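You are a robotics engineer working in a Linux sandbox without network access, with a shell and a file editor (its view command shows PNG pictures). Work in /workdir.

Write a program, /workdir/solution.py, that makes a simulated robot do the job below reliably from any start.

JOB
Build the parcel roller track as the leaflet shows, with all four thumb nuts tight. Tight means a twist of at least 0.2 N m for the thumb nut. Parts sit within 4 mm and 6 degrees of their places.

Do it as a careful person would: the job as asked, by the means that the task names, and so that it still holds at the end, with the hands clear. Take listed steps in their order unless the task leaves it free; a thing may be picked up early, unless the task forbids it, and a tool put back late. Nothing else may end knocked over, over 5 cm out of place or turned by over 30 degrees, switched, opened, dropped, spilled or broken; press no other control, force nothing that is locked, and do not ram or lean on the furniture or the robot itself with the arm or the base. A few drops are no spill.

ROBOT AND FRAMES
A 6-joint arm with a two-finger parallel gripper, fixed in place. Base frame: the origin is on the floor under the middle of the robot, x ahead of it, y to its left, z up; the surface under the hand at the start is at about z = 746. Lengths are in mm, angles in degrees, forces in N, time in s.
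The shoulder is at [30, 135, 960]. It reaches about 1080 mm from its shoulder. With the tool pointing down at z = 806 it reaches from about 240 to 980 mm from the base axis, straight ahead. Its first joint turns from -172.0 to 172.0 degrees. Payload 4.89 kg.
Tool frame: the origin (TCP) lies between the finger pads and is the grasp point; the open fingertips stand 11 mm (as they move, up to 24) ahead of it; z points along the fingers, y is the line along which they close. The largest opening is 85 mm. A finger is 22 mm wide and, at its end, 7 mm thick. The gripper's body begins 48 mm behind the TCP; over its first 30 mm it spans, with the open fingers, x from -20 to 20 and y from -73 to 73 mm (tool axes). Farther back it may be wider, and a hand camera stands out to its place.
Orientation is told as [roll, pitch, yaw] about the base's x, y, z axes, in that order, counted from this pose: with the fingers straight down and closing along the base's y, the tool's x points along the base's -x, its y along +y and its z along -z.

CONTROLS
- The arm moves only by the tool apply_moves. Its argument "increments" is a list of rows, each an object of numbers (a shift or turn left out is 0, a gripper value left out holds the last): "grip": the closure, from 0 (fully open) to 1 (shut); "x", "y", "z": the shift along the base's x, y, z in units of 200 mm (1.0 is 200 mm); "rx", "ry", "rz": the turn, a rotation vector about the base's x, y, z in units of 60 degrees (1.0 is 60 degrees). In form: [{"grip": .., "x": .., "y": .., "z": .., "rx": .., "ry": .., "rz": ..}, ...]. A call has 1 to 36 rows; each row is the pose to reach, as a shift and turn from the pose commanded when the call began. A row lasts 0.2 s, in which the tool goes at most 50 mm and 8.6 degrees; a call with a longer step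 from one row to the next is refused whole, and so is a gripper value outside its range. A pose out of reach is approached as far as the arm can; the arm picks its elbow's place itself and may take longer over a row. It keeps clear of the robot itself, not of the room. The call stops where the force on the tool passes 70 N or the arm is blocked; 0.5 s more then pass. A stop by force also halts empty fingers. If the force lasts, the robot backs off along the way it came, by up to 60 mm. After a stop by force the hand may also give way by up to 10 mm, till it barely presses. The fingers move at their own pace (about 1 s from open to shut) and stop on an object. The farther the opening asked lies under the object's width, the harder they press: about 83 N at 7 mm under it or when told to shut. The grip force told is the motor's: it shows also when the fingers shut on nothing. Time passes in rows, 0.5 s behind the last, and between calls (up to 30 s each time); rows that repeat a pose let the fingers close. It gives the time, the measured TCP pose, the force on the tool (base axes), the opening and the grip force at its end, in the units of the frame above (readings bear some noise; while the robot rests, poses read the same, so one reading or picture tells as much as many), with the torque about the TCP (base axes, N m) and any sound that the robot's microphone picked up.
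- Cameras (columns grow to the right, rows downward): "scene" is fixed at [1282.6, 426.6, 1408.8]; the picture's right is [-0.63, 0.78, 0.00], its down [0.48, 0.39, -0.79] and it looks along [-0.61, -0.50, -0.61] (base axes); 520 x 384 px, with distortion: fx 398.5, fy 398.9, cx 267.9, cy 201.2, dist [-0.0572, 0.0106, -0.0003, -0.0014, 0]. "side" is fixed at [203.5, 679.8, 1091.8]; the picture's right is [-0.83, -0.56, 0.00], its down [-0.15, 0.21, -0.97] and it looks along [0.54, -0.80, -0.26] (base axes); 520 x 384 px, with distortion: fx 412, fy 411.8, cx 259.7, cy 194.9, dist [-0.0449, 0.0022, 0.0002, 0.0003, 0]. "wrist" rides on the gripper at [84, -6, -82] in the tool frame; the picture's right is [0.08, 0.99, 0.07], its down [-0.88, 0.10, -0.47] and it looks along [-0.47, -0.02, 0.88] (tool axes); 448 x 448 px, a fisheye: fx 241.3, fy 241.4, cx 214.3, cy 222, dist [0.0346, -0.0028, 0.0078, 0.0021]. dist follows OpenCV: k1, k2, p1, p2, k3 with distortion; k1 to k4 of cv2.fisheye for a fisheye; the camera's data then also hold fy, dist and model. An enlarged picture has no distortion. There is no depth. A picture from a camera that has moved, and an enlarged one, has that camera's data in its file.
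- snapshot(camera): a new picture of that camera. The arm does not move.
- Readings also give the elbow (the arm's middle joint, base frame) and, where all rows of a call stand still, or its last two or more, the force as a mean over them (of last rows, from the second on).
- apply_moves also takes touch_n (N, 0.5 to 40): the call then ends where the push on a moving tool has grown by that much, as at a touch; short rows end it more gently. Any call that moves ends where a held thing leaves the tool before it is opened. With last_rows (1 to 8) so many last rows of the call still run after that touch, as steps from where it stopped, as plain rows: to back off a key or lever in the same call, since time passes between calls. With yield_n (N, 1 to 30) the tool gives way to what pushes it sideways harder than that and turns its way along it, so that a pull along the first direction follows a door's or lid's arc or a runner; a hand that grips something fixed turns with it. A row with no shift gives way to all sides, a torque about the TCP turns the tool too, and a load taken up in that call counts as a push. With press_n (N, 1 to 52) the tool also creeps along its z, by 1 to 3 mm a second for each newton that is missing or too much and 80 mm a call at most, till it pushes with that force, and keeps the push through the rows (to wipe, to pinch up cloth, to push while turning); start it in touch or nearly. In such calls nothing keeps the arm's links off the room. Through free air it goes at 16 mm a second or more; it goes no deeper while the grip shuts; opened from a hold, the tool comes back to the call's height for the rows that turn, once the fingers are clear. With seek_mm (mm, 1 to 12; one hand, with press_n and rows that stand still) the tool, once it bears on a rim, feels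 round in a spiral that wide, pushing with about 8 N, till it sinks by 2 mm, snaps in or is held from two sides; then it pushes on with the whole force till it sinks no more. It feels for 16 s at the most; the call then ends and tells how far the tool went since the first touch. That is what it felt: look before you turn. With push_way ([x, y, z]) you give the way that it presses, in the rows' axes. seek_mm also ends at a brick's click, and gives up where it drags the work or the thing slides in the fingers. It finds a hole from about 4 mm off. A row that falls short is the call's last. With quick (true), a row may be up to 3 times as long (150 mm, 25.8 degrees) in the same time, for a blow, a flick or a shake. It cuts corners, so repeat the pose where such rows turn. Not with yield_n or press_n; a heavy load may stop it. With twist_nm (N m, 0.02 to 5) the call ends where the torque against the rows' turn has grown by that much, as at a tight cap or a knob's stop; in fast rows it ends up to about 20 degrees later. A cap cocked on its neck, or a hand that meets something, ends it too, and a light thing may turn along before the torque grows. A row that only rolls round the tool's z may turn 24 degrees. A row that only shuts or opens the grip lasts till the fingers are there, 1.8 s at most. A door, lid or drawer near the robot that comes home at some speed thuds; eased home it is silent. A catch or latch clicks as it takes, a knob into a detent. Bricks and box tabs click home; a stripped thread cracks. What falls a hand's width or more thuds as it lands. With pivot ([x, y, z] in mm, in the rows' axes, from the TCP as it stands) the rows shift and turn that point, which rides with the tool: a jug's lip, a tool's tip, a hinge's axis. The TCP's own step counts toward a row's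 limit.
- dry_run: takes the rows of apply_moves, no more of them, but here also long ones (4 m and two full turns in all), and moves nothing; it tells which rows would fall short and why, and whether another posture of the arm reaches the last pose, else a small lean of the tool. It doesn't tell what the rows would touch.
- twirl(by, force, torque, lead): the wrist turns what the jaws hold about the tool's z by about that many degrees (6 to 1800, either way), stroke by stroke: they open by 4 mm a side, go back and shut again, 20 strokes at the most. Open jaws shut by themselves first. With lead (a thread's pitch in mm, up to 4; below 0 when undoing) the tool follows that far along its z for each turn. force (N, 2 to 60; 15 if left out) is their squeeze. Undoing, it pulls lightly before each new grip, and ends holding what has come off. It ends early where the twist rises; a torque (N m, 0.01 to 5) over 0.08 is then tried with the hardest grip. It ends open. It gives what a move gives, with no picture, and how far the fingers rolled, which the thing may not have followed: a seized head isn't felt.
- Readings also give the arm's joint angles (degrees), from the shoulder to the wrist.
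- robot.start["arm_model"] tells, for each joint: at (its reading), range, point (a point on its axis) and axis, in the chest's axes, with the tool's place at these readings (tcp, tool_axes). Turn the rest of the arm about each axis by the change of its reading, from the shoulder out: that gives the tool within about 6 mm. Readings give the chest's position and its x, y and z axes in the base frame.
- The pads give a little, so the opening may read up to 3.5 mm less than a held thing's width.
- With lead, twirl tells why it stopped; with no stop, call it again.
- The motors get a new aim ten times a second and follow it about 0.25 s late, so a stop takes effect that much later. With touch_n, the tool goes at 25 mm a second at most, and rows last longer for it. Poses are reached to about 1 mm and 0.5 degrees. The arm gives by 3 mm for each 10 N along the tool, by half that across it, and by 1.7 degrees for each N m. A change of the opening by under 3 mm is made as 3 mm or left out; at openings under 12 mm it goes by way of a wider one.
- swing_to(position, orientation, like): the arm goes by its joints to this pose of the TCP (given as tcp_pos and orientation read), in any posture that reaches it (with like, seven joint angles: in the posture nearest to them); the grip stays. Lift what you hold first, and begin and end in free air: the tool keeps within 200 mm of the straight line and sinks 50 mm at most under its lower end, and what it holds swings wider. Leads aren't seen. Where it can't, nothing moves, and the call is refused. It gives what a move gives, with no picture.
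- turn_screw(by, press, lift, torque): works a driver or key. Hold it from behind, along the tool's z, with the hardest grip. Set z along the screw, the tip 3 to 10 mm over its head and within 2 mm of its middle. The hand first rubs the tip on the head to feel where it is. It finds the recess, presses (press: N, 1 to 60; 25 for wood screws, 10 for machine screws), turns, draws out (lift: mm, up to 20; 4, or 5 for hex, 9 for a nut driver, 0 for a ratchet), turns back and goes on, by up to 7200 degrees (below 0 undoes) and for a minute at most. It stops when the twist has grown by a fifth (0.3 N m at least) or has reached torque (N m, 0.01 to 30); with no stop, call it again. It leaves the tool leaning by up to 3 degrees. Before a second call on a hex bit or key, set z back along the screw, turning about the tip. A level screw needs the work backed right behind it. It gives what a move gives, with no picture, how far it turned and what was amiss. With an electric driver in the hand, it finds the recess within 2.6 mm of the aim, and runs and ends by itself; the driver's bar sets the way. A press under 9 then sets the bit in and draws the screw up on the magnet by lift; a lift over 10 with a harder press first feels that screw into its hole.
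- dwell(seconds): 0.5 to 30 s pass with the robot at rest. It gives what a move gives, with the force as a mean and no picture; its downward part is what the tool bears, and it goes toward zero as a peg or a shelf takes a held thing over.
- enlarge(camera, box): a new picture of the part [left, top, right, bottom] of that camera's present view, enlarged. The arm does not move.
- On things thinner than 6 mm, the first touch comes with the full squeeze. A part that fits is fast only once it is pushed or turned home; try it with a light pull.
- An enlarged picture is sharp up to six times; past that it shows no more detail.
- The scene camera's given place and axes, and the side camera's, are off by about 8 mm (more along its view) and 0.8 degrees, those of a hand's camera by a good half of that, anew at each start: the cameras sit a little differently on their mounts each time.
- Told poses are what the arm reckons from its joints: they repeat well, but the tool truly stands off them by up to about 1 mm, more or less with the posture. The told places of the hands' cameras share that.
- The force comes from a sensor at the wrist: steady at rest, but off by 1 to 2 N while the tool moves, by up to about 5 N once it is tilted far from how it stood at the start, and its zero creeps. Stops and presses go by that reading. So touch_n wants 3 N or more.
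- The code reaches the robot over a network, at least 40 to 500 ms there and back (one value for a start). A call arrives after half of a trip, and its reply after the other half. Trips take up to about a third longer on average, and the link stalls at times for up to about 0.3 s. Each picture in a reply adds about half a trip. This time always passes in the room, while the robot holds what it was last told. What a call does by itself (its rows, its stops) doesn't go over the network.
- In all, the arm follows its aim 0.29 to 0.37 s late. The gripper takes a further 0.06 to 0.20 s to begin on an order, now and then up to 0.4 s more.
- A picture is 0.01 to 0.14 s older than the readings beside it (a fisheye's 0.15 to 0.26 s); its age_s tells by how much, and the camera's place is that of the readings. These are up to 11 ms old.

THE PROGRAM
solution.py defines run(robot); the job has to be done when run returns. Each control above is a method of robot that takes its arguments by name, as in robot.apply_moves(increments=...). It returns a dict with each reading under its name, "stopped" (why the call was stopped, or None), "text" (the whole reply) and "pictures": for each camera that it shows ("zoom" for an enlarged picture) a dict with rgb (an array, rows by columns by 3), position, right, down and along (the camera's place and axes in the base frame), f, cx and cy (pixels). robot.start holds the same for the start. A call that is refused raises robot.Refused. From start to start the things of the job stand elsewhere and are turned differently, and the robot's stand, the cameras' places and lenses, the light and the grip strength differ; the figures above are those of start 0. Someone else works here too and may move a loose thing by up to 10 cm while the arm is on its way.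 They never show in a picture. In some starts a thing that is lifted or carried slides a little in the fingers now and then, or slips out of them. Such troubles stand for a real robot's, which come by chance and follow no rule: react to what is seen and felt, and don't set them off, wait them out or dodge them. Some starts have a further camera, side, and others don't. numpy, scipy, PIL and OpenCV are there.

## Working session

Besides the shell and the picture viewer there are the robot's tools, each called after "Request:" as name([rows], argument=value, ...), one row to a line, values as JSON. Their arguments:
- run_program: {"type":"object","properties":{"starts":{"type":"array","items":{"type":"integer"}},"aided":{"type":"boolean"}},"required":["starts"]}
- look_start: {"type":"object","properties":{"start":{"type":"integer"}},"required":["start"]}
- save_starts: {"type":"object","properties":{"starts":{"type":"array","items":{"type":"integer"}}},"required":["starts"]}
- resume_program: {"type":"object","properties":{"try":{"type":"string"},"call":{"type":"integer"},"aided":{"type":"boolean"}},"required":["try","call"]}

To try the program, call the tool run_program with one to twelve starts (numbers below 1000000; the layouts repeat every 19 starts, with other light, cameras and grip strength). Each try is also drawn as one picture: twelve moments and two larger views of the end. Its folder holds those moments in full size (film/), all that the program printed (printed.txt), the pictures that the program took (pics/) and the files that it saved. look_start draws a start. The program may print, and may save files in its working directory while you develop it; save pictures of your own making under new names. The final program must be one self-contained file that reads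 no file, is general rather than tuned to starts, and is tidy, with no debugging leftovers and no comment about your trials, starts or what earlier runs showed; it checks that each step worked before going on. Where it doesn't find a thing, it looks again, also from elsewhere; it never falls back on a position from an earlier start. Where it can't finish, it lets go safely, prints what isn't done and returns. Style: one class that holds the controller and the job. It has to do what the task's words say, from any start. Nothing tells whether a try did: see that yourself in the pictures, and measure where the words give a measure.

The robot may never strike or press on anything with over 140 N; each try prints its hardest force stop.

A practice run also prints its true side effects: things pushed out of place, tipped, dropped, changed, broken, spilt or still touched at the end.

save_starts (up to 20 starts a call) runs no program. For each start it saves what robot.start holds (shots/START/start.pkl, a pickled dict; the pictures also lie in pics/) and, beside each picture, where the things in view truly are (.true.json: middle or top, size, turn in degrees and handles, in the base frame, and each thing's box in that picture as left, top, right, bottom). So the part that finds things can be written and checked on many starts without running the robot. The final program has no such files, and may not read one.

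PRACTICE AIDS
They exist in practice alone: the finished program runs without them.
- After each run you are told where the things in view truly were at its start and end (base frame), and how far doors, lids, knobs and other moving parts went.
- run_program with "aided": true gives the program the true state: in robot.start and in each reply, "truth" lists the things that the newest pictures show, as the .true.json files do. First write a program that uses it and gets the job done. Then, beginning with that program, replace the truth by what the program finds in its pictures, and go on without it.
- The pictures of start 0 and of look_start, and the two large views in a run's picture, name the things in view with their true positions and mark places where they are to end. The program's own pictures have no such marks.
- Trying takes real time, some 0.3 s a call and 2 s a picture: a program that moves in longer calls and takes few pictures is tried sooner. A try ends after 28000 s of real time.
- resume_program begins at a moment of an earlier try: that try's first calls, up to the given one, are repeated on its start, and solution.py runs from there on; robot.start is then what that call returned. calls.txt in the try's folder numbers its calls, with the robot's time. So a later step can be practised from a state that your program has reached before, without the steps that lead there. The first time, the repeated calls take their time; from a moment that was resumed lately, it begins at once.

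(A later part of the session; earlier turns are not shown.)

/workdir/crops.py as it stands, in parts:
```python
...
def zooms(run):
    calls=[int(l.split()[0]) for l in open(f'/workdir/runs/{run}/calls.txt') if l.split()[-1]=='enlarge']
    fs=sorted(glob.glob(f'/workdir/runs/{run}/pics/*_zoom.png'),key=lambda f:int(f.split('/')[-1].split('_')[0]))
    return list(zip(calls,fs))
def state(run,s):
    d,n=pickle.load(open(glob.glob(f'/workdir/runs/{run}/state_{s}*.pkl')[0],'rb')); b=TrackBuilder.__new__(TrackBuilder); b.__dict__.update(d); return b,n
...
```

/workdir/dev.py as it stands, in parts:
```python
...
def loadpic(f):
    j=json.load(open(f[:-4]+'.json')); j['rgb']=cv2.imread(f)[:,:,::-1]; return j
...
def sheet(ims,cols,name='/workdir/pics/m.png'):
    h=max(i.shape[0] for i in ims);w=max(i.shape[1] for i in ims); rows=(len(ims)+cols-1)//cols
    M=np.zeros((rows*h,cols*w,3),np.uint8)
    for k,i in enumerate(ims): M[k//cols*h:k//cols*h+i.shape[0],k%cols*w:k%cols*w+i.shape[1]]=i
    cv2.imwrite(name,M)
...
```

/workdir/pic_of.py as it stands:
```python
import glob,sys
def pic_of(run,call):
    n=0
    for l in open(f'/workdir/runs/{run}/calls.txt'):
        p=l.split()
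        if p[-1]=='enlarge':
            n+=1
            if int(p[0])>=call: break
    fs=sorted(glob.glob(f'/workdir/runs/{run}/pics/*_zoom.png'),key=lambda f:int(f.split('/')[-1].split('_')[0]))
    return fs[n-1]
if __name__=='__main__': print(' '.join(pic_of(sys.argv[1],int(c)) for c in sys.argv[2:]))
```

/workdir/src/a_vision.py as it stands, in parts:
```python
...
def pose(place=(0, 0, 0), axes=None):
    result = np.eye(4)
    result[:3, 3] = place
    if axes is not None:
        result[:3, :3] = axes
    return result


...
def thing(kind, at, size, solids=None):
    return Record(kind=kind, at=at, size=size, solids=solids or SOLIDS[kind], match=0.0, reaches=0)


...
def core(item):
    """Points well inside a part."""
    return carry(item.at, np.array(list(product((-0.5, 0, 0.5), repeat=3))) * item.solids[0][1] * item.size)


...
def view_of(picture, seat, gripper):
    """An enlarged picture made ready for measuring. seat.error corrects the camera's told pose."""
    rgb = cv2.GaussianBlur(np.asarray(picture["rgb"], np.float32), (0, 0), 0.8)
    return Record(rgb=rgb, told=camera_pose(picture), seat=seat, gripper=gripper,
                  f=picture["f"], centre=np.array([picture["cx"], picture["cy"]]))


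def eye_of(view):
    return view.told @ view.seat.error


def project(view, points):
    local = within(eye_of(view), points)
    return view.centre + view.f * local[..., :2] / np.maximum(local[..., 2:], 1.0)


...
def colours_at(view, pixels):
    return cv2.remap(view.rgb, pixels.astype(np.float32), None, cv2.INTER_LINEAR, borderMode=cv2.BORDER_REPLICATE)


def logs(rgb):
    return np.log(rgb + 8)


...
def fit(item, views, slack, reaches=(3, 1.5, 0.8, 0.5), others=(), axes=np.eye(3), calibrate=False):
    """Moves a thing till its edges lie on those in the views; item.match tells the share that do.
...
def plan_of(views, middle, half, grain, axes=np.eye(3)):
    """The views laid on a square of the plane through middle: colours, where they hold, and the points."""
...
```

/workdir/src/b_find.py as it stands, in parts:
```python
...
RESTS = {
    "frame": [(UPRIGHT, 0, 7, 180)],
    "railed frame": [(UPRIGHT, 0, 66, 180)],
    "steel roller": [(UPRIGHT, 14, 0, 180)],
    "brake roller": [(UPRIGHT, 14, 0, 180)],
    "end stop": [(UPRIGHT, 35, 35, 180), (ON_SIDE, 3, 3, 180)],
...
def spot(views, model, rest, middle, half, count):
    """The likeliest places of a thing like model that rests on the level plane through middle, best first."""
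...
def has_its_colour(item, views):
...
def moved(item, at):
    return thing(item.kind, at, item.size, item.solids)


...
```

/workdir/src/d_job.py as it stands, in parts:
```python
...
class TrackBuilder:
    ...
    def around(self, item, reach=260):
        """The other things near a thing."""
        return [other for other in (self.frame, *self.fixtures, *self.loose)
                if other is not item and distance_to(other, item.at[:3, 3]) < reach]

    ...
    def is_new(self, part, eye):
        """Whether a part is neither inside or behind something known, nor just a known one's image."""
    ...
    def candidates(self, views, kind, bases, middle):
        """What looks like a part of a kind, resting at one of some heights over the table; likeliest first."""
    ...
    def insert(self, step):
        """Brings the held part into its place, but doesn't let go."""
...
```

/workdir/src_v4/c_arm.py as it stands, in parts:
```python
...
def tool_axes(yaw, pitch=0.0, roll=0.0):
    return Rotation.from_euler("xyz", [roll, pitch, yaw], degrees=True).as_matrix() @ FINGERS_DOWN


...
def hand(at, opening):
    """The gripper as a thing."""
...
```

```bash
cd /workdir && cat > lg.sh <<'E'
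#!/bin/sh
# lg.sh run fromstep tostep : compact log
a=$(grep -n "^STEP $2 " runs/$1/log.txt | head -1 | cut -d: -f1); b=$(grep -n "^STEP $3 " runs/$1/log.txt | head -1 | cut -d: -f1); [ -z "$b" ] && b='$'
sed -n "$a,${b}p" runs/$1/log.txt | grep "${4:-pin[0-9]\|STEP\|Setback\|DROP\|feel<}" | sed -e 's/ T\[[^]]*\]//' -e 's/ g[0-9.]* / /' -e 's/, /,/g' -e 's/apply_moves<//' -e 's/ F\[[^]]*\]//' -e 's/ d\[[^]]*\]//' -e 's/PRINT Setback: //' -e "s/{'touch_n': \([0-9]*\)}/\1N/" -e 's/stopped in row [0-9]*: //' -e 's/ a\[-\?0.0,-\?0.0,[^]]*\]//' | cut -c1-130
E
chmod +x lg.sh; for s in 1 4 8 13; do echo == $s; ./lg.sh 026_start$s 15 19 "STEP\|Setback\|DROP\|pin.* m0.[6-9]" | uniq -c | cut -c5-100 | head -40; done
```

```text
== 1
  1 STEP 15 carry_out ('thumb nut',(-115,80,74),0)
  1    pin333 thumb nut m0.99 sc0.86 at[322.4,-441.0,759.5] a[1.7,-9.4,0.7]
  1 DROP 15 row 6 of 15
  1 the thumb nut has slipped out of the fingers.
  1    pin339 thumb nut m0.98 sc0.87 at[580.0,-295.9,757.8]
  1    pin341 thumb nut m0.98 sc0.87 at[580.6,-296.2,757.1]
  1 STEP 16 carry_out ('thumb nut',(115,80,74),0)
  1    pin349 thumb nut m0.99 sc0.90 at[405.5,-516.8,766.5]
  1 DROP 16 row 3 of 11
  1 the thumb nut has slipped out of the fingers.
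  1    pin356 thumb nut m0.81 sc0.85 at[440.0,-465.5,761.1]
  1 STEP 17 carry_out ('thumb nut',(-115,-80,74),0)
  1    pin365 thumb nut m0.98 sc0.87 at[576.7,-482.1,765.4]
  1 DROP 17 row 10 of 13
  1 the thumb nut has slipped out of the fingers.
  1    pin371 thumb nut m0.65 sc0.72 at[711.3,-21.3,773.5] a[28.7,149.8,-17.4]
  1    pin385 thumb nut m0.68 sc0.66 at[599.6,68.9,794.4] a[-7.6,-14.9,2.9]
  1    pin389 thumb nut m0.68 sc0.66 at[643.6,-114.2,793.2] a[5.8,-25.5,-8.8]
  1    pin395 thumb nut m0.71 sc0.71 at[572.2,-535.5,775.5] a[170.0,3.1,-0.2]
  1    pin411 thumb nut m0.60 sc0.74 at[574.2,-519.8,824.6] a[-13.8,-18.0,0.7]
  1 the arm was the force on the tool passed its limit at 72 N (the readings are from after the 
  1    pin421 thumb nut m0.73 sc0.75 at[577.8,-158.8,779.6] a[-169.8,23.4,12.1]
  1    pin423 thumb nut m0.98 sc0.88 at[537.6,-503.1,765.8]
  1 STEP 18 carry_out ('thumb nut',(115,-80,74),0)
  1    pin431 thumb nut m0.78 sc0.75 at[576.4,-155.6,777.3] a[-0.3,0.0,-0.1]
  1 the fingers can't get at the thumb nut.
  1    pin435 thumb nut m0.61 sc0.70 at[243.2,-556.9,758.6] a[-10.1,5.7,3.9]
  1    pin437 thumb nut m0.62 sc0.70 at[249.7,-534.2,774.6] a[-2.5,2.5,4.0]
  1 the arm was the force on the tool passed its limit at 86 N (the readings are from after the 
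  1    pin461 thumb nut m0.60 sc0.76 at[655.9,-155.9,767.4] a[170.5,-39.4,-37.0]
  1    pin473 thumb nut m0.66 sc0.75 at[591.0,-53.1,785.2] a[-10.1,1.8,2.4]
  1    pin479 thumb nut m0.60 sc0.52 at[836.5,-37.4,791.2] a[-15.4,3.5,1.5]
  1 no thumb nut is found.
  1    pin515 thumb nut m0.63 sc0.65 at[566.2,-172.9,783.7] a[-20.8,3.0,2.4]
  1    pin531 thumb nut m0.66 sc0.65 at[687.5,33.8,780.9] a[-154.2,34.9,-15.6]
  1    pin535 thumb nut m0.62 sc0.65 at[584.7,74.8,793.1] a[-8.8,-178.0,24.9]
  1 no thumb nut is found.
  1 FAILED
  1 STEP  withdraw
== 4
  1 STEP 15 carry_out ('thumb nut',(-115,80,74),0)
  1    pin477 thumb nut m0.90 sc0.86 at[828.5,-271.2,757.3]
  1 the fingers met something beside the thumb nut.
  1    pin479 thumb nut m0.99 sc0.86 at[781.9,-229.3,757.0]
  1 DROP 15 row 3 of 12
  1 the thumb nut has slipped out of the fingers.
  1    pin486 thumb nut m0.91 sc0.89 at[684.8,-225.4,757.0]
  1 the fingers met something beside the thumb nut.
  1    pin492 thumb nut m0.99 sc0.87 at[789.4,-135.1,756.7]
  1 STEP 16 carry_out ('thumb nut',(115,80,74),0)
  1    pin500 thumb nut m0.98 sc0.88 at[614.5,-279.6,757.2]
  1 DROP 16 row 3 of 10
  1 the thumb nut has slipped out of the fingers.
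  1    pin510 thumb nut m0.73 sc0.75 at[714.6,92.7,776.2] a[165.5,-5.9,-7.3]
  1    pin512 thumb nut m0.60 sc0.76 at[706.2,26.6,781.7] a[13.3,12.3,-1.8]
  1    pin520 thumb nut m0.63 sc0.75 at[731.2,69.1,801.4] a[-165.9,6.3,-1.5]
  1    pin522 thumb nut m0.66 sc0.69 at[699.4,69.7,770.3] a[-164.0,4.6,16.8]
  1    pin532 thumb nut m0.61 sc0.74 at[801.5,-306.6,763.3] a[173.3,-5.6,-0.4]
  1    pin538 thumb nut m0.62 sc0.78 at[543.2,-389.5,783.6] a[-15.9,-3.2,0.6]
  1    pin546 thumb nut m0.66 sc0.74 at[707.6,269.0,769.5] a[27.2,-15.1,-5.5]
  1    pin548 thumb nut m0.60 sc0.74 at[800.4,250.8,776.2] a[8.6,7.7,3.9]
  1    pin576 thumb nut m0.63 sc0.67 at[707.8,99.9,761.8] a[160.9,-4.8,-0.3]
  1    pin582 thumb nut m0.76 sc0.68 at[712.9,270.3,762.8] a[21.4,-4.2,10.7]
  1    pin586 thumb nut m0.67 sc0.77 at[766.7,263.9,783.6] a[19.4,-1.0,-10.1]
  1    pin590 thumb nut m0.77 sc0.76 at[716.1,273.0,758.7] a[-156.3,16.5,-2.1]
  1    pin610 thumb nut m0.95 sc0.86 at[828.7,-270.9,756.7]
  1 STEP 17 carry_out ('thumb nut',(-115,-80,74),0)
  1 DROP 17 row 11 of 18
  1 the thumb nut has slipped out of the fingers.
  1    pin643 thumb nut m0.71 sc0.67 at[718.6,18.7,760.4] a[-18.3,1.5,-2.4]
  1    pin645 thumb nut m0.62 sc0.61 at[692.3,23.7,804.4] a[-168.5,3.2,35.9]
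  1    pin647 thumb nut m0.66 sc0.56 at[689.1,48.4,829.1] a[18.5,22.1,1.4]
  1    pin691 thumb nut m0.61 sc0.62 at[873.0,-300.1,790.7] a[175.4,-1.6,-34.7]
  1    pin693 thumb nut m0.67 sc0.75 at[721.6,119.9,763.9] a[7.2,18.0,-10.1]
  1    pin697 thumb nut m0.63 sc0.65 at[783.2,17.7,778.4] a[5.7,-0.8,-12.0]
  1    pin705 thumb nut m0.61 sc0.76 at[943.9,107.8,785.8] a[161.7,-5.1,35.6]
  1    pin729 thumb nut m0.81 sc0.78 at[510.7,221.4,744.3]
  1 the thumb nut isn't between the fingers.
  1 FAILED
  1 STEP 18 carry_out ('thumb nut',(115,-80,74),0)
== 8
  1 STEP 15 carry_out ('thumb nut',(-115,80,74),0)
  1    pin712 thumb nut m0.97 sc0.86 at[566.5,-540.5,775.5]
  1 DROP 15 row 0 of 13
  1 the thumb nut has slipped out of the fingers.
  1    pin719 thumb nut m0.98 sc0.74 at[566.5,-539.9,775.2]
  1 STEP 16 carry_out ('thumb nut',(115,80,74),0)
  1    pin727 thumb nut m0.97 sc0.89 at[342.8,-459.5,775.1]
  1 DROP 16 row 3 of 9
  1 the thumb nut has slipped out of the fingers.
  1    pin733 thumb nut m0.64 sc0.74 at[549.9,-296.5,801.4] a[-165.0,43.5,21.4]
  1    pin735 thumb nut m0.68 sc0.74 at[588.7,-225.1,794.7] a[8.4,4.5,-3.1]
  1    pin741 thumb nut m0.70 sc0.74 at[562.3,-215.9,787.9] a[7.8,-2.0,2.7]
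  1    pin743 thumb nut m0.99 sc0.89 at[487.0,-542.0,775.5]
  1 STEP 17 carry_out ('thumb nut',(-115,-80,74),0)
  1    pin751 thumb nut m0.98 sc0.88 at[440.8,-505.6,775.5]
  1 DROP 17 row 7 of 13
  1 the thumb nut has slipped out of the fingers.
  1    pin763 thumb nut m0.72 sc0.78 at[516.5,-201.4,820.2] a[-162.8,54.6,-3.8]
  1    pin765 thumb nut m0.74 sc0.75 at[539.4,-204.1,785.6] a[-163.8,43.4,-4.7]
  1    pin767 thumb nut m0.86 sc0.74 at[564.9,-215.9,784.2] a[1.4,2.6,0.4]
  1 the fingers can't get at the thumb nut.
  1    pin773 thumb nut m0.79 sc0.75 at[558.5,-205.1,780.4] a[1.2,0.7,-0.8]
  1 the fingers can't get at the thumb nut.
  1    pin781 thumb nut m0.61 sc0.74 at[468.8,-289.9,782.9] a[49.3,141.4,-27.3]
  1    pin803 thumb nut m0.70 sc0.79 at[512.3,-294.1,834.2] a[-166.2,44.1,36.5]
  1    pin805 thumb nut m0.72 sc0.77 at[564.9,-315.6,835.5] a[8.7,14.3,-2.9]
  1    pin807 thumb nut m0.69 sc0.75 at[536.0,-301.4,832.5] a[-169.2,46.7,-20.5]
  1    pin811 thumb nut m0.63 sc0.73 at[563.1,-130.3,842.7] a[-162.9,45.5,-11.8]
  1    pin813 thumb nut m0.64 sc0.65 at[536.5,-122.1,842.9] a[-159.7,54.2,-9.4]
  1    pin817 thumb nut m0.79 sc0.69 at[422.0,-392.5,780.3] a[-63.4,-162.8,-32.0]
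  1    pin819 thumb nut m0.72 sc0.64 at[527.1,-45.6,786.1] a[-5.0,-24.8,4.4]
  1    pin827 thumb nut m0.78 sc0.54 at[598.7,36.4,797.4] a[163.3,-54.3,-3.6]
  1    pin839 thumb nut m0.88 sc0.69 at[422.2,-392.6,780.5] a[0.0,0.1,-0.1]
  1 STEP 18 carry_out ('thumb nut',(115,-80,74),0)
  1    pin865 thumb nut m0.74 sc0.73 at[451.2,-253.9,797.3] a[-6.7,-23.4,4.1]
  1    pin867 thumb nut m0.67 sc0.64 at[602.1,-180.3,788.3] a[17.7,16.6,-1.1]
  1    pin869 thumb nut m0.67 sc0.64 at[512.2,-296.1,836.2] a[11.5,11.1,-2.5]
  1    pin895 thumb nut m0.64 sc0.54 at[586.1,7.7,836.4] a[-0.6,4.3,2.7]
  1 no thumb nut is found.
  1    pin927 thumb nut m0.66 sc0.56 at[519.3,-296.0,828.4] a[-168.3,46.7,-28.4]
== 13
  1 STEP 15 carry_out ('thumb nut',(-115,80,74),0)
  1    pin654 thumb nut m0.99 sc0.80 at[727.3,-380.0,767.9]
  1 the thumb nut isn't between the fingers.
  1 the thumb nut isn't where it was seen.
  1    pin659 thumb nut m0.99 sc0.86 at[794.0,-345.1,768.0]
  1 DROP 15 row 0 of 12
  1 the thumb nut has slipped out of the fingers.
  1    pin666 thumb nut m0.93 sc0.86 at[809.2,-318.0,768.9]
  1 STEP 16 carry_out ('thumb nut',(115,80,74),0)
  1    pin674 thumb nut m0.99 sc0.79 at[677.7,-377.7,768.0]
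  1 DROP 16 row 5 of 7
  1 the thumb nut has slipped out of the fingers.
  1    pin680 thumb nut m0.97 sc0.77 at[718.1,-198.4,807.0]
  1    pin682 thumb nut m0.96 sc0.77 at[718.0,-198.7,806.5]
  1 STEP 17 carry_out ('thumb nut',(-115,-80,74),0)
  1    pin690 thumb nut m0.94 sc0.80 at[615.1,-392.3,767.7]
  1 DROP 17 row 12 of 13
  1 the thumb nut has slipped out of the fingers.
  1    pin696 thumb nut m0.84 sc0.81 at[552.6,94.2,762.7]
  1    pin698 thumb nut m0.80 sc0.81 at[552.5,94.1,768.0] a[-179.9,-5.2,0.0]
  1 the fingers can't get at the thumb nut.
  1    pin704 thumb nut m0.95 sc0.82 at[575.3,-412.6,767.6]
  1 STEP 18 carry_out ('thumb nut',(115,-80,74),0)
  1    pin712 thumb nut m0.67 sc0.74 at[704.2,-181.8,775.3] a[-7.6,14.8,7.9]
  1    pin722 thumb nut m0.63 sc0.68 at[815.2,-415.8,786.6] a[168.1,23.3,38.6]
  1    pin724 thumb nut m0.69 sc0.67 at[742.5,-424.9,787.6] a[170.9,21.2,14.6]
  1    pin726 thumb nut m0.68 sc0.67 at[772.6,-421.0,789.1] a[171.3,19.4,-16.0]
  1    pin728 thumb nut m0.68 sc0.77 at[614.3,-168.1,788.9] a[10.2,-5.5,7.1]
  1    pin730 thumb nut m0.79 sc0.72 at[552.0,93.9,768.1] a[180.0,-0.1,0.0]
  1    pin732 thumb nut m0.80 sc0.72 at[552.2,93.8,768.1]
  1 the fingers can't get at the thumb nut.
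  1    pin734 thumb nut m0.60 sc0.77 at[437.9,-516.0,778.2] a[-15.8,2.3,6.8]
  1    pin736 thumb nut m0.68 sc0.67 at[390.0,-523.0,785.2] a[-16.4,-3.2,7.2]
  1    pin746 thumb nut m0.61 sc0.73 at[604.7,-197.6,782.4]
  1    pin750 thumb nut m0.73 sc0.64 at[693.9,-189.1,794.7] a[2.3,-2.8,-0.4]
  1    pin752 thumb nut m0.61 sc0.75 at[433.7,-465.3,809.5] a[-16.2,-4.4,7.0]
  1    pin754 thumb nut m0.64 sc0.74 at[407.0,-464.9,815.2] a[-15.7,1.8,6.2]
  1    pin756 thumb nut m0.74 sc0.73 at[399.7,-478.8,788.2] a[-18.9,-3.9,7.2]
  1    pin758 thumb nut m0.70 sc0.73 at[412.6,-486.0,790.8] a[5.9,-0.9,0.5]
  1 the thumb nut isn't where it was seen.
```

```bash
cd /workdir && for s in 1 4 8 13; do echo == $s; ./lg.sh 026_start$s 8 9 "STEP\|Setback\|DROP\|pin.* m0.[5-9]\|feel<set" | uniq -c | cut -c5-120 | head -14; done; ls runs/008_start3 runs/008_start3/pics | head -30
```

```text
== 1
  1 STEP 8 carry_out ('end stop',(168.0,0,49),90)
  1    pin219 end stop m0.71 sc0.69 at[592.5,-529.9,790.8]
  1 DROP 8 row 0 of 9
  1 the end stop has slipped out of the fingers.
  1    pin226 end stop m0.67 sc0.83 at[593.9,-530.5,790.7]
  1 STEP 9 carry_out ('spacer',(-115,80,32),0)
== 4
  1 STEP 8 carry_out ('end stop',(168.0,0,49),90)
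  1    pin108 end stop m0.61 sc0.84 at[846.0,-302.8,781.6]
  1 DROP 8 row 8 of 9
  1 the end stop has slipped out of the fingers.
  1    pin112 end stop m0.61 sc0.00 at[737.8,-33.8,758.3] a[14.9,-0.4,0.2]
  1    pin116 end stop m0.86 sc0.50 at[739.2,-11.3,789.5] a[3.2,0.4,0.6]
  1    pin118 end stop m0.86 sc0.50 at[739.4,-11.5,789.4] a[-0.1,-0.1,-0.3]
  1 #356 t769 feel<set_down 22r 4N p[741.4,158.9,860.3] o[-0.2,35.0,86.4] w67.2 TOUCH
  1 the end stop had to be stood on edge.
  1 the end stop isn't where it was seen.
  1    pin138 end stop m0.59 sc0.51 at[750.7,63.7,774.7]
  1    pin144 end stop m0.53 sc0.34 at[737.8,196.8,773.6] a[2.7,8.9,1.0]
  1    pin150 end stop m0.52 sc0.39 at[765.3,194.0,774.3] a[6.4,8.3,-2.1]
  2 no end stop is found.
== 8
  1 STEP 8 carry_out ('end stop',(168.0,0,49),90)
  1    pin172 end stop m0.66 sc0.67 at[522.1,-624.1,802.4]
  1 DROP 8 row 1 of 9
  1 the end stop has slipped out of the fingers.
  1    pin179 end stop m0.63 sc0.88 at[521.6,-624.3,802.1]
  1 STEP 9 carry_out ('spacer',(-115,80,32),0)
== 13
  1 STEP 8 carry_out ('end stop',(168.0,0,49),90)
  1    pin111 end stop m0.74 sc0.67 at[776.0,-422.6,794.7]
  1 DROP 8 row 0 of 9
  1 the end stop has slipped out of the fingers.
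  1    pin118 end stop m0.71 sc0.67 at[776.7,-423.2,794.6]
  1 STEP 9 carry_out ('spacer',(-115,80,32),0)ls: cannot access 'runs/008_start3': No such file or directory
ls: cannot access 'runs/008_start3/pics': No such file or directory
```

```bash
cd /workdir && ls shots | head -30 | tr '\n' ' '; ls shots/1 shots/1/pics; ls runs/025_start50/pics | head -3; python3 - <<'E'
import glob,cv2,numpy as np
fs=[]
seen=set()
for d in sorted(glob.glob('/workdir/runs/02[0-6]_start*')+glob.glob('/workdir/runs/01[5-9]_start*'),reverse=True):
    s=int(d.split('start')[-1])%19
    z=sorted(glob.glob(d+'/pics/*_zoom.png'))
    if s in seen or not z or not z[0].split('/')[-1].startswith('00'): continue
    seen.add(s); im=cv2.resize(cv2.imread(z[0]),(300,300),interpolation=cv2.INTER_AREA); cv2.putText(im,str(s),(3,14),0,.5,(0,255,255)); fs.append((s,im))
fs=[i for s,i in sorted(fs,key=lambda a:a[0])]; print(len(fs))
while len(fs)%5: fs.append(fs[0]*0)
cv2.imwrite('/tmp/m.png',np.vstack([np.hstack(fs[i:i+5]) for i in range(0,len(fs),5)]))
E
```

```text
0 1 10 11 12 13 14 15 16 17 18 19 2 20 21 22 23 24 25 26 27 28 29 3 30 31 32 33 34 35 shots/1:
pics
start.pkl

shots/1/pics:
000_scene.json
000_scene.png
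000_scene.true.json
000_side.json
000_side.png
000_side.true.json
000_wrist.json
000_wrist.png
000_wrist.true.json
000_scene.json
000_scene.png
000_side.json
19
```

View /tmp/m.png

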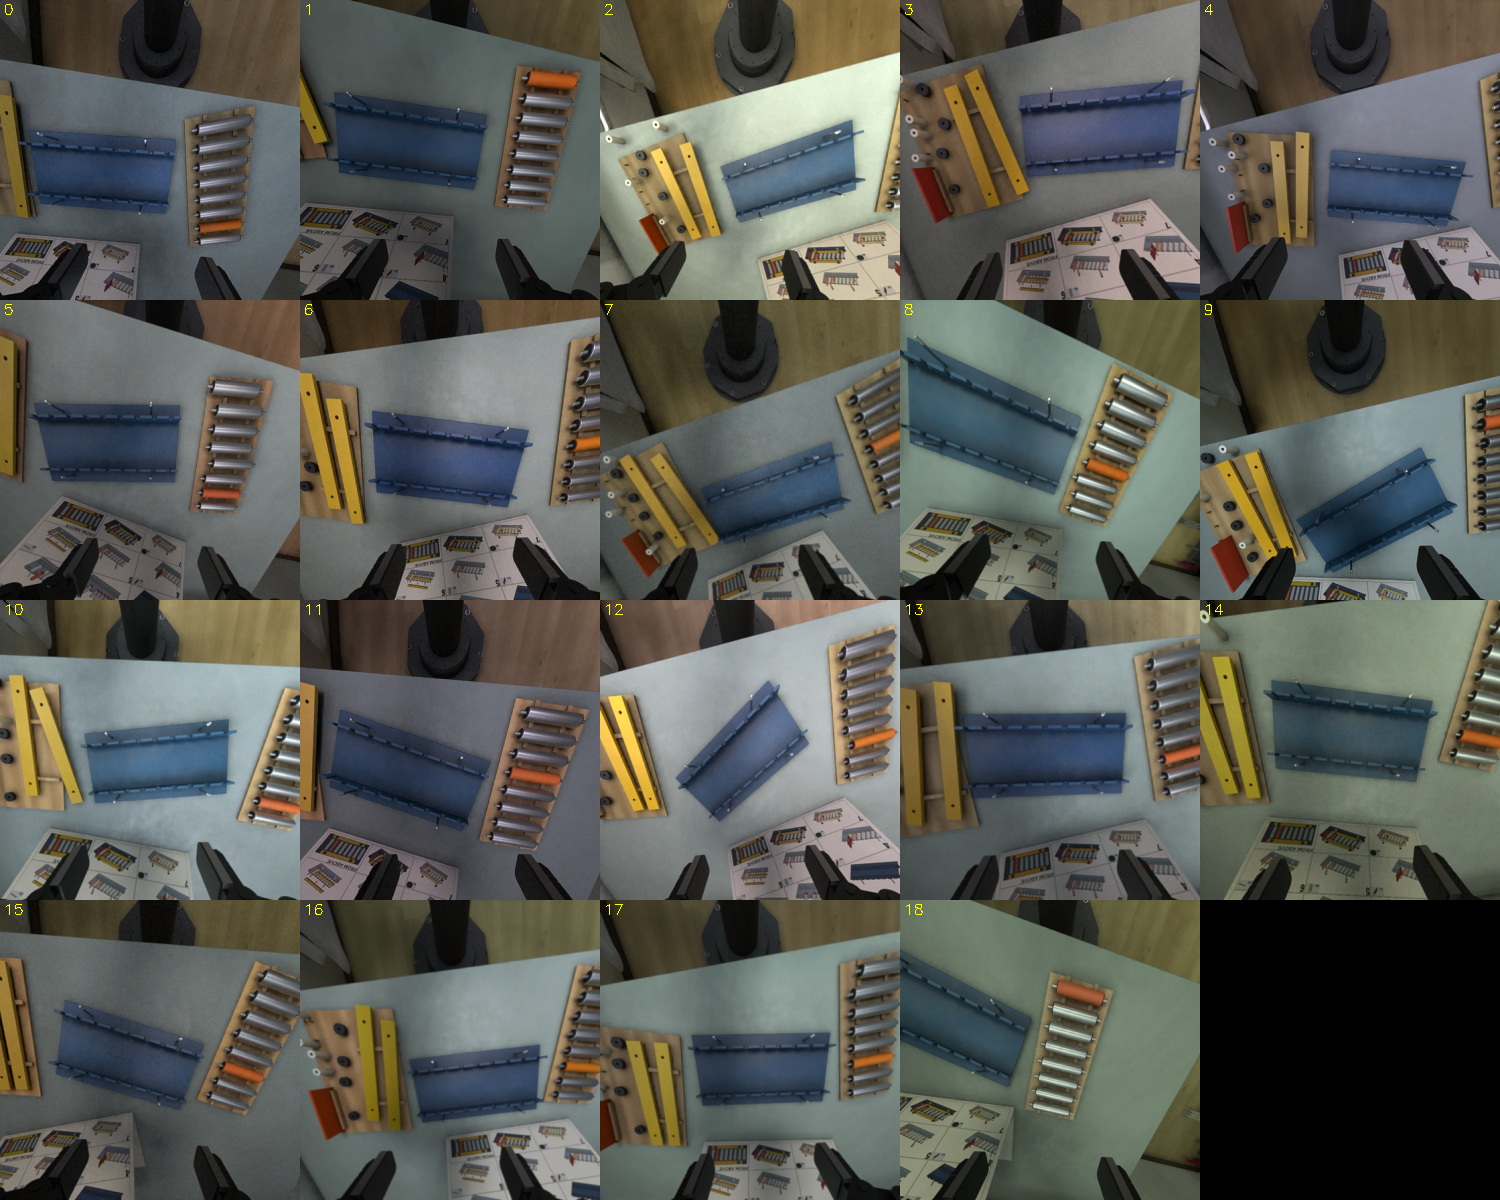

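```bash
cd /workdir && for s in 1 4 8 13; do echo == $s; ./lg.sh 026_start$s 9 13 "STEP\|Setback\|DROP\|pin.* m0.[6-9]\|SCAN" | sed -e 's/SCAN.*spacer /SCAN /' -e 's/ spacer//' | uniq -c | cut -c6-100 | head -42; done; cat held.py | head -30
```

```text
== 1
 1 STEP 9 carry_out ('spacer',(-115,80,32),0)
 1 DROP 9 row 2 of 15
 1 the has slipped out of the fingers.
 1 SCAN True
 1 STEP 10 carry_out ('spacer',(115,80,32),0)
 1 DROP 10 row 7 of 9
 1 the has slipped out of the fingers.
 4 SCAN True
 1    pin269 m0.79 sc0.75 at[668.6,-323.1,758.0]
 1    pin271 m0.93 sc0.75 at[668.5,-323.1,758.2]
 1 STEP 11 carry_out ('spacer',(-115,-80,32),0)
 1    pin277 m0.99 sc0.92 at[343.9,-517.5,782.1]
 1 DROP 11 row 15 of 16
 1 the has slipped out of the fingers.
 1 SCAN True
 1    pin283 m0.81 sc0.77 at[485.4,5.4,757.9]
 1 STEP 12 carry_out ('spacer',(115,-80,32),0)
 1    pin291 m0.82 sc0.77 at[485.1,5.7,758.4]
 1 DROP 12 row 7 of 31
 1 the has slipped out of the fingers.
 1 SCAN True
 1    pin297 m0.93 sc0.73 at[481.1,-85.1,758.7]
 1    pin299 m0.92 sc0.73 at[481.3,-85.0,758.0]
 1 STEP 13 carry_out ('guide rail',(0,80,61),0)
== 4
 1 STEP 9 carry_out ('spacer',(-115,80,32),0)
 1    pin194 m0.83 sc0.92 at[757.1,-300.8,771.7]
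 1 DROP 9 row 14 of 15
 1 the has slipped out of the fingers.
 1 SCAN True
 1    pin200 m0.69 sc0.73 at[773.7,117.7,776.1] a[-3.4,-0.9,0.3]
 3 SCAN True
 1    pin218 m0.72 sc0.75 at[953.2,69.2,770.7] a[6.2,-21.5,3.2]
 1    pin220 m0.83 sc0.74 at[827.8,178.6,757.6]
 1    pin222 m0.96 sc0.90 at[686.8,-310.8,771.7]
 1 STEP 10 carry_out ('spacer',(115,80,32),0)
 1    pin228 m0.97 sc0.90 at[625.3,-325.3,764.2]
 1 DROP 10 row 10 of 11
 1 the has slipped out of the fingers.
 3 SCAN True
 1    pin248 m0.76 sc0.71 at[866.5,96.3,749.5]
 1    pin250 m0.98 sc0.91 at[653.7,-279.8,772.2]
 1 STEP 11 carry_out ('spacer',(-115,-80,32),0)
 1    pin256 m0.87 sc0.74 at[827.5,178.5,757.4]
 1 DROP 11 row 1 of 24
 1 the has slipped out of the fingers.
 1 SCAN True
 1    pin262 m0.86 sc0.72 at[897.2,121.5,749.1]
 1    pin264 m0.84 sc0.71 at[866.2,95.8,748.8] a[0.7,4.0,0.7]
 1 STEP 12 carry_out ('spacer',(115,-80,32),0)
 1    pin271 m0.97 sc0.72 at[896.8,121.5,749.3]
 1 the fingers can't get at the.
 9 SCAN False
 4 SCAN True
 1    pin301 m0.87 sc0.75 at[897.0,121.4,749.1] a[-2.2,3.1,0.6]
 1    pin303 m0.92 sc0.75 at[897.4,121.5,748.6] a[-0.2,-0.1,-0.1]
 1 the fingers can't get at the.
 9 SCAN False
 4 SCAN True
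 1    pin329 m0.69 sc0.76 at[896.9,121.2,749.6]
 1    pin331 m0.81 sc0.76 at[897.3,121.2,748.1]
 1 the fingers can't get at the.
 9 SCAN False
 9 SCAN True
 1 no is found.
 1 FAILED
 1 STEP 13 carry_out ('guide rail',(0,80,61),0)
== 8
 1 STEP 9 carry_out ('spacer',(-115,80,32),0)
 1 DROP 9 row 4 of 15
 1 the has slipped out of the fingers.
 1 SCAN True
 1    pin192 m0.97 sc0.92 at[495.3,-452.8,812.3]
 1    pin194 m0.99 sc0.92 at[495.1,-452.8,812.3]
 1 STEP 10 carry_out ('spacer',(115,80,32),0)
 1 DROP 10 row 7 of 11
 1 the has slipped out of the fingers.
 3 SCAN True
 1    pin218 m0.62 sc0.70 at[634.0,-126.9,792.3] a[-5.0,-12.4,-2.6]
 1 SCAN True
 6 SCAN False
 1    pin234 m0.66 sc0.74 at[665.5,-3.5,782.5] a[3.2,3.1,-5.9]
 3 SCAN False
 5 SCAN True
 1    pin262 m0.60 sc0.59 at[666.7,-2.7,792.2] a[3.3,-1.5,1.8]
 4 SCAN True
 1    pin290 m0.67 sc0.63 at[725.0,-11.7,757.4] a[4.9,-1.6,0.7]
 1    pin292 m0.98 sc0.91 at[381.1,-521.8,792.0]
 1 STEP 11 carry_out ('spacer',(-115,-80,32),0)
 1    pin298 m0.98 sc0.91 at[401.9,-498.9,792.1]
 1 DROP 11 row 11 of 14
 1 the has slipped out of the fingers.
 1 SCAN True
 1    pin304 m0.96 sc0.93 at[510.4,-124.4,791.7]
 3 SCAN True
 9 SCAN False
 9 SCAN True
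 1    pin388 m0.80 sc0.93 at[510.5,-124.3,792.3]
 1 STEP 12 carry_out ('spacer',(115,-80,32),0)
 9 SCAN False
 9 SCAN True
 1 no is found.
 9 SCAN False
 6 SCAN True
 1    pin480 m0.60 sc0.60 at[656.4,-43.6,791.9] a[-3.3,-21.2,-3.4]
 2 SCAN True
 1    pin492 m0.60 sc0.59 at[562.0,33.4,764.2] a[3.1,0.4,0.8]
 1 SCAN True
 1 no is found.
 1 FAILED
== 13
 1 STEP 9 carry_out ('spacer',(-115,80,32),0)
 1    pin124 m0.92 sc0.88 at[676.9,-441.4,784.3]
 1 DROP 9 row 12 of 15
 1 the has slipped out of the fingers.
 1 SCAN True
 1    pin132 m0.63 sc0.70 at[693.5,89.2,760.7]
 1 SCAN True
 1    pin138 m0.78 sc0.71 at[685.4,152.4,788.2] a[3.8,-10.5,-2.0]
 2 SCAN True
 9 SCAN False
 2 SCAN True
 1    pin166 m0.63 sc0.63 at[740.6,-287.9,766.4] a[-5.0,2.4,4.4]
 1 SCAN True
 1    pin170 m0.69 sc0.62 at[687.9,-146.3,788.4] a[5.8,-17.5,-7.0]
 2 SCAN True
 1    pin180 m0.65 sc0.70 at[583.0,139.9,791.7] a[24.0,1.7,-0.3]
 1 SCAN True
 1    pin190 m0.63 sc0.60 at[687.8,-34.0,808.3] a[-3.0,-4.3,1.5]
 1 SCAN True
 1    pin192 m0.73 sc0.69 at[698.3,119.1,791.6] a[-19.6,-0.3,-2.2]
 2 SCAN True
 1    pin210 m0.90 sc0.89 at[574.0,-366.1,784.6]
 1 STEP 10 carry_out ('spacer',(115,80,32),0)
 1    pin217 m0.95 sc0.86 at[516.6,-417.8,784.2]
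 1 DROP 10 row 10 of 11
 1 the has slipped out of the fingers.
 1 SCAN True
 1    pin223 m0.64 sc0.76 at[914.6,-47.1,792.3] a[6.0,-42.6,1.5]
 1    pin225 m0.73 sc0.73 at[667.5,-168.4,768.2]
 3 SCAN True
 1    pin243 m0.63 sc0.72 at[688.4,-68.0,794.7] a[7.3,1.8,3.7]
 1    pin245 m0.62 sc0.65 at[689.7,-117.8,784.1]
 1    pin247 m0.74 sc0.64 at[704.9,-139.5,792.8] a[-8.0,-6.4,-5.9]
 7 SCAN False
 1    pin251 m0.69 sc0.66 at[702.8,153.8,764.6] a[-19.2,-2.2,4.1]
 2 SCAN False
 5 SCAN True
 1    pin277 m0.63 sc0.69 at[602.7,-140.6,799.2] a[8.4,0.1,0.6]
 2 SCAN True
 1    pin291 m0.61 sc0.57 at[688.3,175.6,763.1]
 2 SCAN True
 1    pin307 m0.94 sc0.87 at[522.9,-385.7,784.5]
"""in-hand cases from logs: (name, part as expected, view, tool)"""
import sys,re; sys.path.insert(0,'/workdir')
from dev import *
from pic_of import pic_of
def held_cases(runs,kinds):
    for run in runs:
        d,_=pickle.load(open(glob.glob(f'/workdir/runs/{run}/state_1[a-z]*.pkl')[0],'rb')); first=False
        for l in open(f'/workdir/runs/{run}/log.txt'):
            m=re.match(r'#(\d+) .* p(\[[^]]*\]) o(\[[^]]*\]).* w([\d.]+)',l)
            if m: call,tool,w=int(m[1]),pose(eval(m[2]),tool_axes(*eval(m[3])[::-1])),float(m[4])
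            if 'grip<fetch' in l: first=True
            m=re.match(r'\s+fit:sight_held(\d+) ([a-z ]+) m([\d.]+).* at(\[[^]]*\]) d(\[[^]]*\])',l)
            if m and m[2] in kinds and first:
                first=False
                at=pose(np.array(eval(m[4]))-tool[:3,:3]@eval(m[5]),turn((heading(tool[:3,1])-90)*Z))
                yield f'{run}/{m[1]}',thing(m[2],at,d['size']),view_of(loadpic(pic_of(run,call+1)),d['seat'],hand(tool,w)),tool
R22=['022_start39','022_start40','022_start41','022_start45','022_start56','019_start0','019_start10','019_start9']
```

```bash
cd /workdir && ls runs/026_start8 | grep -v state_; cat pic_of.py; sed -n 1,60p dev.py | cut -c1-200; ls /tmp/*.py; grep -n "crops(" /tmp/*.py *.py | cut -c1-250
```

```text
calls.txt
cases
film
film.png
log.txt
ov
pics
printed.txt
solution.py
import glob,sys
def pic_of(run,call):
    n=0
    for l in open(f'/workdir/runs/{run}/calls.txt'):
        p=l.split()
        if p[-1]=='enlarge':
            n+=1
            if int(p[0])>=call: break
    fs=sorted(glob.glob(f'/workdir/runs/{run}/pics/*_zoom.png'),key=lambda f:int(f.split('/')[-1].split('_')[0]))
    return fs[n-1]
if __name__=='__main__': print(' '.join(pic_of(sys.argv[1],int(c)) for c in sys.argv[2:]))
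import json,glob,sys,time
import numpy as np,cv2
np.set_printoptions(precision=2,suppress=True,linewidth=170)
for f in sorted(glob.glob('/workdir/src/[a-y]_*.py')): exec(compile(open(f).read(),f,'exec'))
def loadpic(f):
    j=json.load(open(f[:-4]+'.json')); j['rgb']=cv2.imread(f)[:,:,::-1]; return j
def overlay(view,items,others=(),sc=2,reach=0.5):
    im=cv2.resize((255*(np.clip(view.rgb,0,255)/255)**0.75).astype(np.uint8)[:,:,::-1],None,fx=sc,fy=sc,interpolation=cv2.INTER_CUBIC)
    for it in items:
        P,_,m,g=edge_misses(it,view,[o for o in others if o is not it],reach)
        for u,mm,gg in zip(project(view,P),m,g):
            ok=abs(mm)<2.5*np.hypot(.4*gg,.12)
            cv2.circle(im,tuple(int(round(x)) for x in (u+.5)*sc-.5),1,(0,255,0) if ok else (0,0,255),-1)
    return im
def sheet(ims,cols,name='/workdir/pics/m.png'):
    h=max(i.shape[0] for i in ims);w=max(i.shape[1] for i in ims); rows=(len(ims)+cols-1)//cols
    M=np.zeros((rows*h,cols*w,3),np.uint8)
    for k,i in enumerate(ims): M[k//cols*h:k//cols*h+i.shape[0],k%cols*w:k%cols*w+i.shape[1]]=i
    cv2.imwrite(name,M)
def truth(start):
    th={}
    for s in (start%19,start%19+19):
        for c in ['scene','wrist','side']:
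            for t in json.load(open(f'/workdir/shots/{s}/pics/000_{c}.true.json'))['things']:
                if not any(o['name']==t['name'] and np.linalg.norm(np.array(o['centre'])-t['centre'])<15 for o in th.values()): th[len(th)]=t
    return list(th.values())
import pickle
RUNS=sorted(glob.glob('/workdir/runs/00[89]_start*'),key=lambda r:int(r.split('start')[-1])%19)
def dataset(run,seat):
    D,mount=pickle.load(open(run+'/data.pkl','rb'))
    return {k:[view_of(loadpic(run+'/'+f),seat,hand(t,o)) for t,o,f in v] for k,v in D.items()}
def case(f):
    part,before,views,others=pickle.load(open(f,'rb'))
    for v in views: v.rgb=cv2.imdecode(v.rgb,1).astype(np.float32)
    return part,before,views,others
/tmp/q.py
crops.py:8:def crops(run,k,point,half,n=2,px=300):
```

```bash
cd /workdir && cat > scans.py <<'E'
from crops import *
def scans(run,k):
    """(call, builder, middle, views) for each scan in a step"""
    b,_=state(run,f'{k}c'); zs=dict(zooms(run)); on=False; want=None
    for l in open(f'/workdir/runs/{run}/log.txt'):
        if l.startswith('STEP'): on=l.split()[1]==str(k)
        if on and l.startswith('SCAN'): want=np.array(eval(l[5:l.index(']')+1]))
        m=re.match(r'#(\d+) .* p(\[[^]]*\]) o(\[[^]]*\]).* w([\d.]+)',l)
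        if m and want is not None:
            c,tool,w=int(m[1]),pose(eval(m[2]),tool_axes(*eval(m[3])[::-1])),float(m[4])
            if c+4 in zs and c+1 in zs:
                yield c,b,b.frame.at[:3,3]+np.clip(want-b.frame.at[:3,3],(-250,-440,0),(200,440,0)),[view_of(loadpic(zs[c+i]),b.seat,hand(tool,w)) for i in range(1,5)]
                want=None
def pin_views(run,n):
    """the last two views before pin n, and the builder at the step's start"""
    zs=dict(zooms(run)); seen=[]
    for l in open(f'/workdir/runs/{run}/log.txt'):
        if l.startswith('STEP'): k=l.split()[1]
        m=re.match(r'#(\d+) .* p(\[[^]]*\]) o(\[[^]]*\]).* w([\d.]+)',l)
        if m and int(m[1])+1 in zs: seen.append((zs[int(m[1])+1],hand(pose(eval(m[2]),tool_axes(*eval(m[3])[::-1])),float(m[4]))))
        if l.strip().startswith(f'pin{n} '): break
    b,_=state(run,f'{k}c'); return b,[view_of(loadpic(f),b.seat,h) for f,h in seen[:-3:-1]]
E
cat > /tmp/q.py <<'E'
import sys; sys.path.insert(0,'/workdir')
from scans import *
ims=[]
for run,k in (('026_start8',12),('026_start13',12)):
    S=list(scans(run,k))[:9]; b=S[0][1]
    for i in (4,5,6):
        c,b,mid,vs=S[i]; im=plan_of(vs,mid+9*Z,260,1)[0]; im=(255*(im/255)**.75).astype(np.uint8)[:,:,::-1].copy(); cv2.putText(im,f'{run} {mid[:2].round()-260}',(3,14),0,.5,(0,255,255)); ims.append(im)
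sheet(ims,3,'/tmp/m.png')
b,vs=pin_views('026_start8',304); p=thing('spacer',pose([510.4,-124.4,791.7]),b.size)
print(has_its_colour(p,vs),b.is_new(p,eye_of(vs[0])[:3,3]),fit(moved(p,p.at),vs[:1],(.5,.5,.5,.1,.1,.1),(1,),b.around(p)).match)
print([np.median(logs(colours_at(v,project(v,core(p))[None])[0]),0) for v in vs])
E
python3 /tmp/q.py
```

```text
True True 0.9901960784313726
[array([4.62, 4.69, 4.55], dtype=float32), array([4.55, 4.64, 4.52], dtype=float32)]
```

View /tmp/m.png

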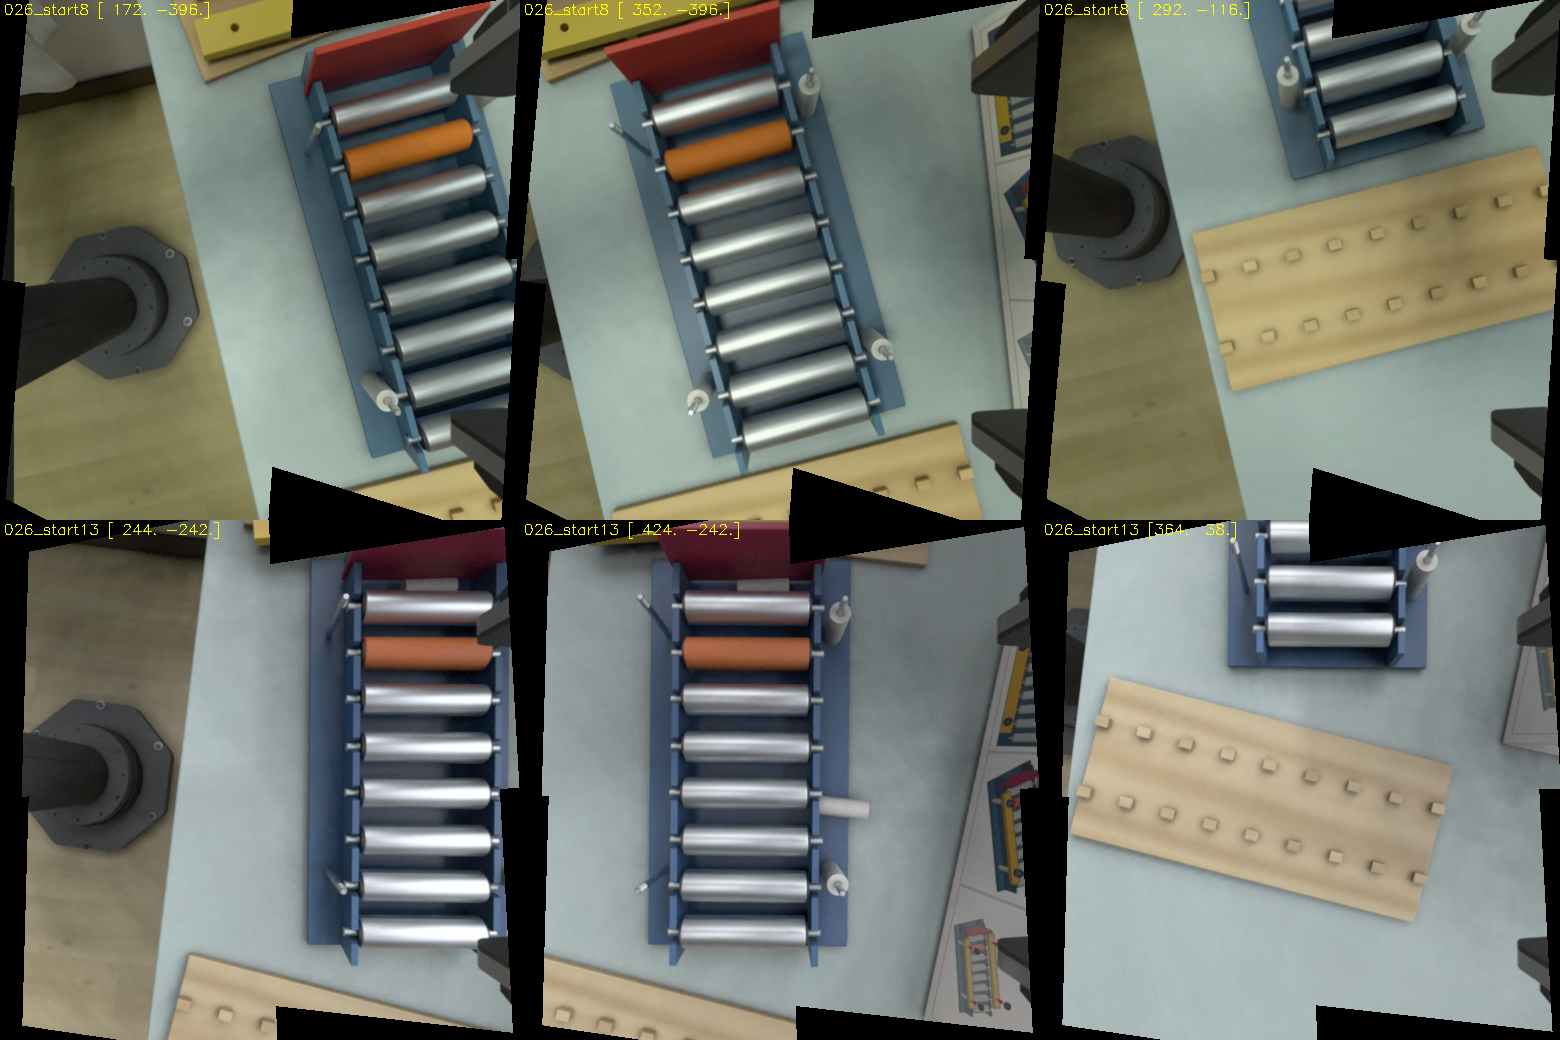

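```bash
cd /workdir && cat > t44.py <<'E'
import sys; sys.path.insert(0,'/workdir')
from scans import *
ims=[]
for run,k,P in (('026_start13',12,(747,44)),('026_start8',12,(555,-360))):
    for c,b,mid,vs in list(scans(run,k))[:18]:
        if np.abs(mid[:2]-P).max()>200: continue
        raw=[p for base in (4,22,44) for p in spot(vs,thing('spacer',np.eye(4),b.size),RESTS['spacer'][1],mid+base*Z,250,60)]
        near=[p for p in raw if np.linalg.norm(p.at[:2,3]-P)<22]
        C=b.candidates(vs,'spacer',(4,22,44),mid)
        print(run,c,mid[:2].round(),'raw',[(p.at[:3,3].round().tolist(),round(float(p.score),2),sum(q.score>p.score for q in raw if q.at[2,3]==p.at[2,3]),has_its_colour(p,vs),b.is_new(p,eye_of(vs[0])[:3,3])) for p in near[:2]],'top',[round(float(p.score),2) for p in C[:4]])
        im=plan_of(vs,np.array([*P,b.table+9]),70,.5)[0]; ims.append((255*(im/255)**.75).astype(np.uint8)[:,:,::-1])
sheet(ims,6,'/tmp/m.png')
E
python3 t44.py | sed -e 's/np.int64//g' -e 's/\.0//g' | cut -c1-220
```

```text
026_start13 1403 [684.  18.] raw [] top [0.7, 0.61, 0.6, 0.58]
026_start13 1491 [570. -24.] raw [] top [0.59, 0.59, 0.5, 0.48]
026_start13 1508 [747.  10.] raw [([744, 46, 765], 0.66, (31), True, True), ([744, 43, 783], 0.67, (38), True, True)] top [0.62, 0.54, 0.52, 0.51]
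026_start8 1343 [ 552. -486.] raw [([573, -355, 772], 0.59, (14), True, True), ([555, -350, 772], 0.57, (26), True, True)] top [0.63, 0.61, 0.58, 0.58]
026_start8 1348 [ 402. -556.] raw [([537, -352, 772], 0.59, (12), True, True), ([575, -359, 772], 0.55, (26), True, True)] top [0.63, 0.63, 0.63, 0.62]
026_start8 1353 [ 682. -536.] raw [([572, -355, 772], 0.57, (24), True, True), ([554, -350, 772], 0.56, (29), True, True)] top [0.62, 0.57, 0.57, 0.56]
026_start8 1358 [ 552. -376.] raw [([573, -358, 790], 0.57, (47), True, True)] top [0.67, 0.61, 0.6, 0.59]
026_start8 1388 [ 552. -486.] raw [([573, -355, 772], 0.59, (16), True, True), ([555, -350, 772], 0.56, (25), True, True)] top [0.65, 0.59, 0.57, 0.57]
026_start8 1439 [ 615. -422.] raw [] top [0.67, 0.59, 0.59, 0.57]
```

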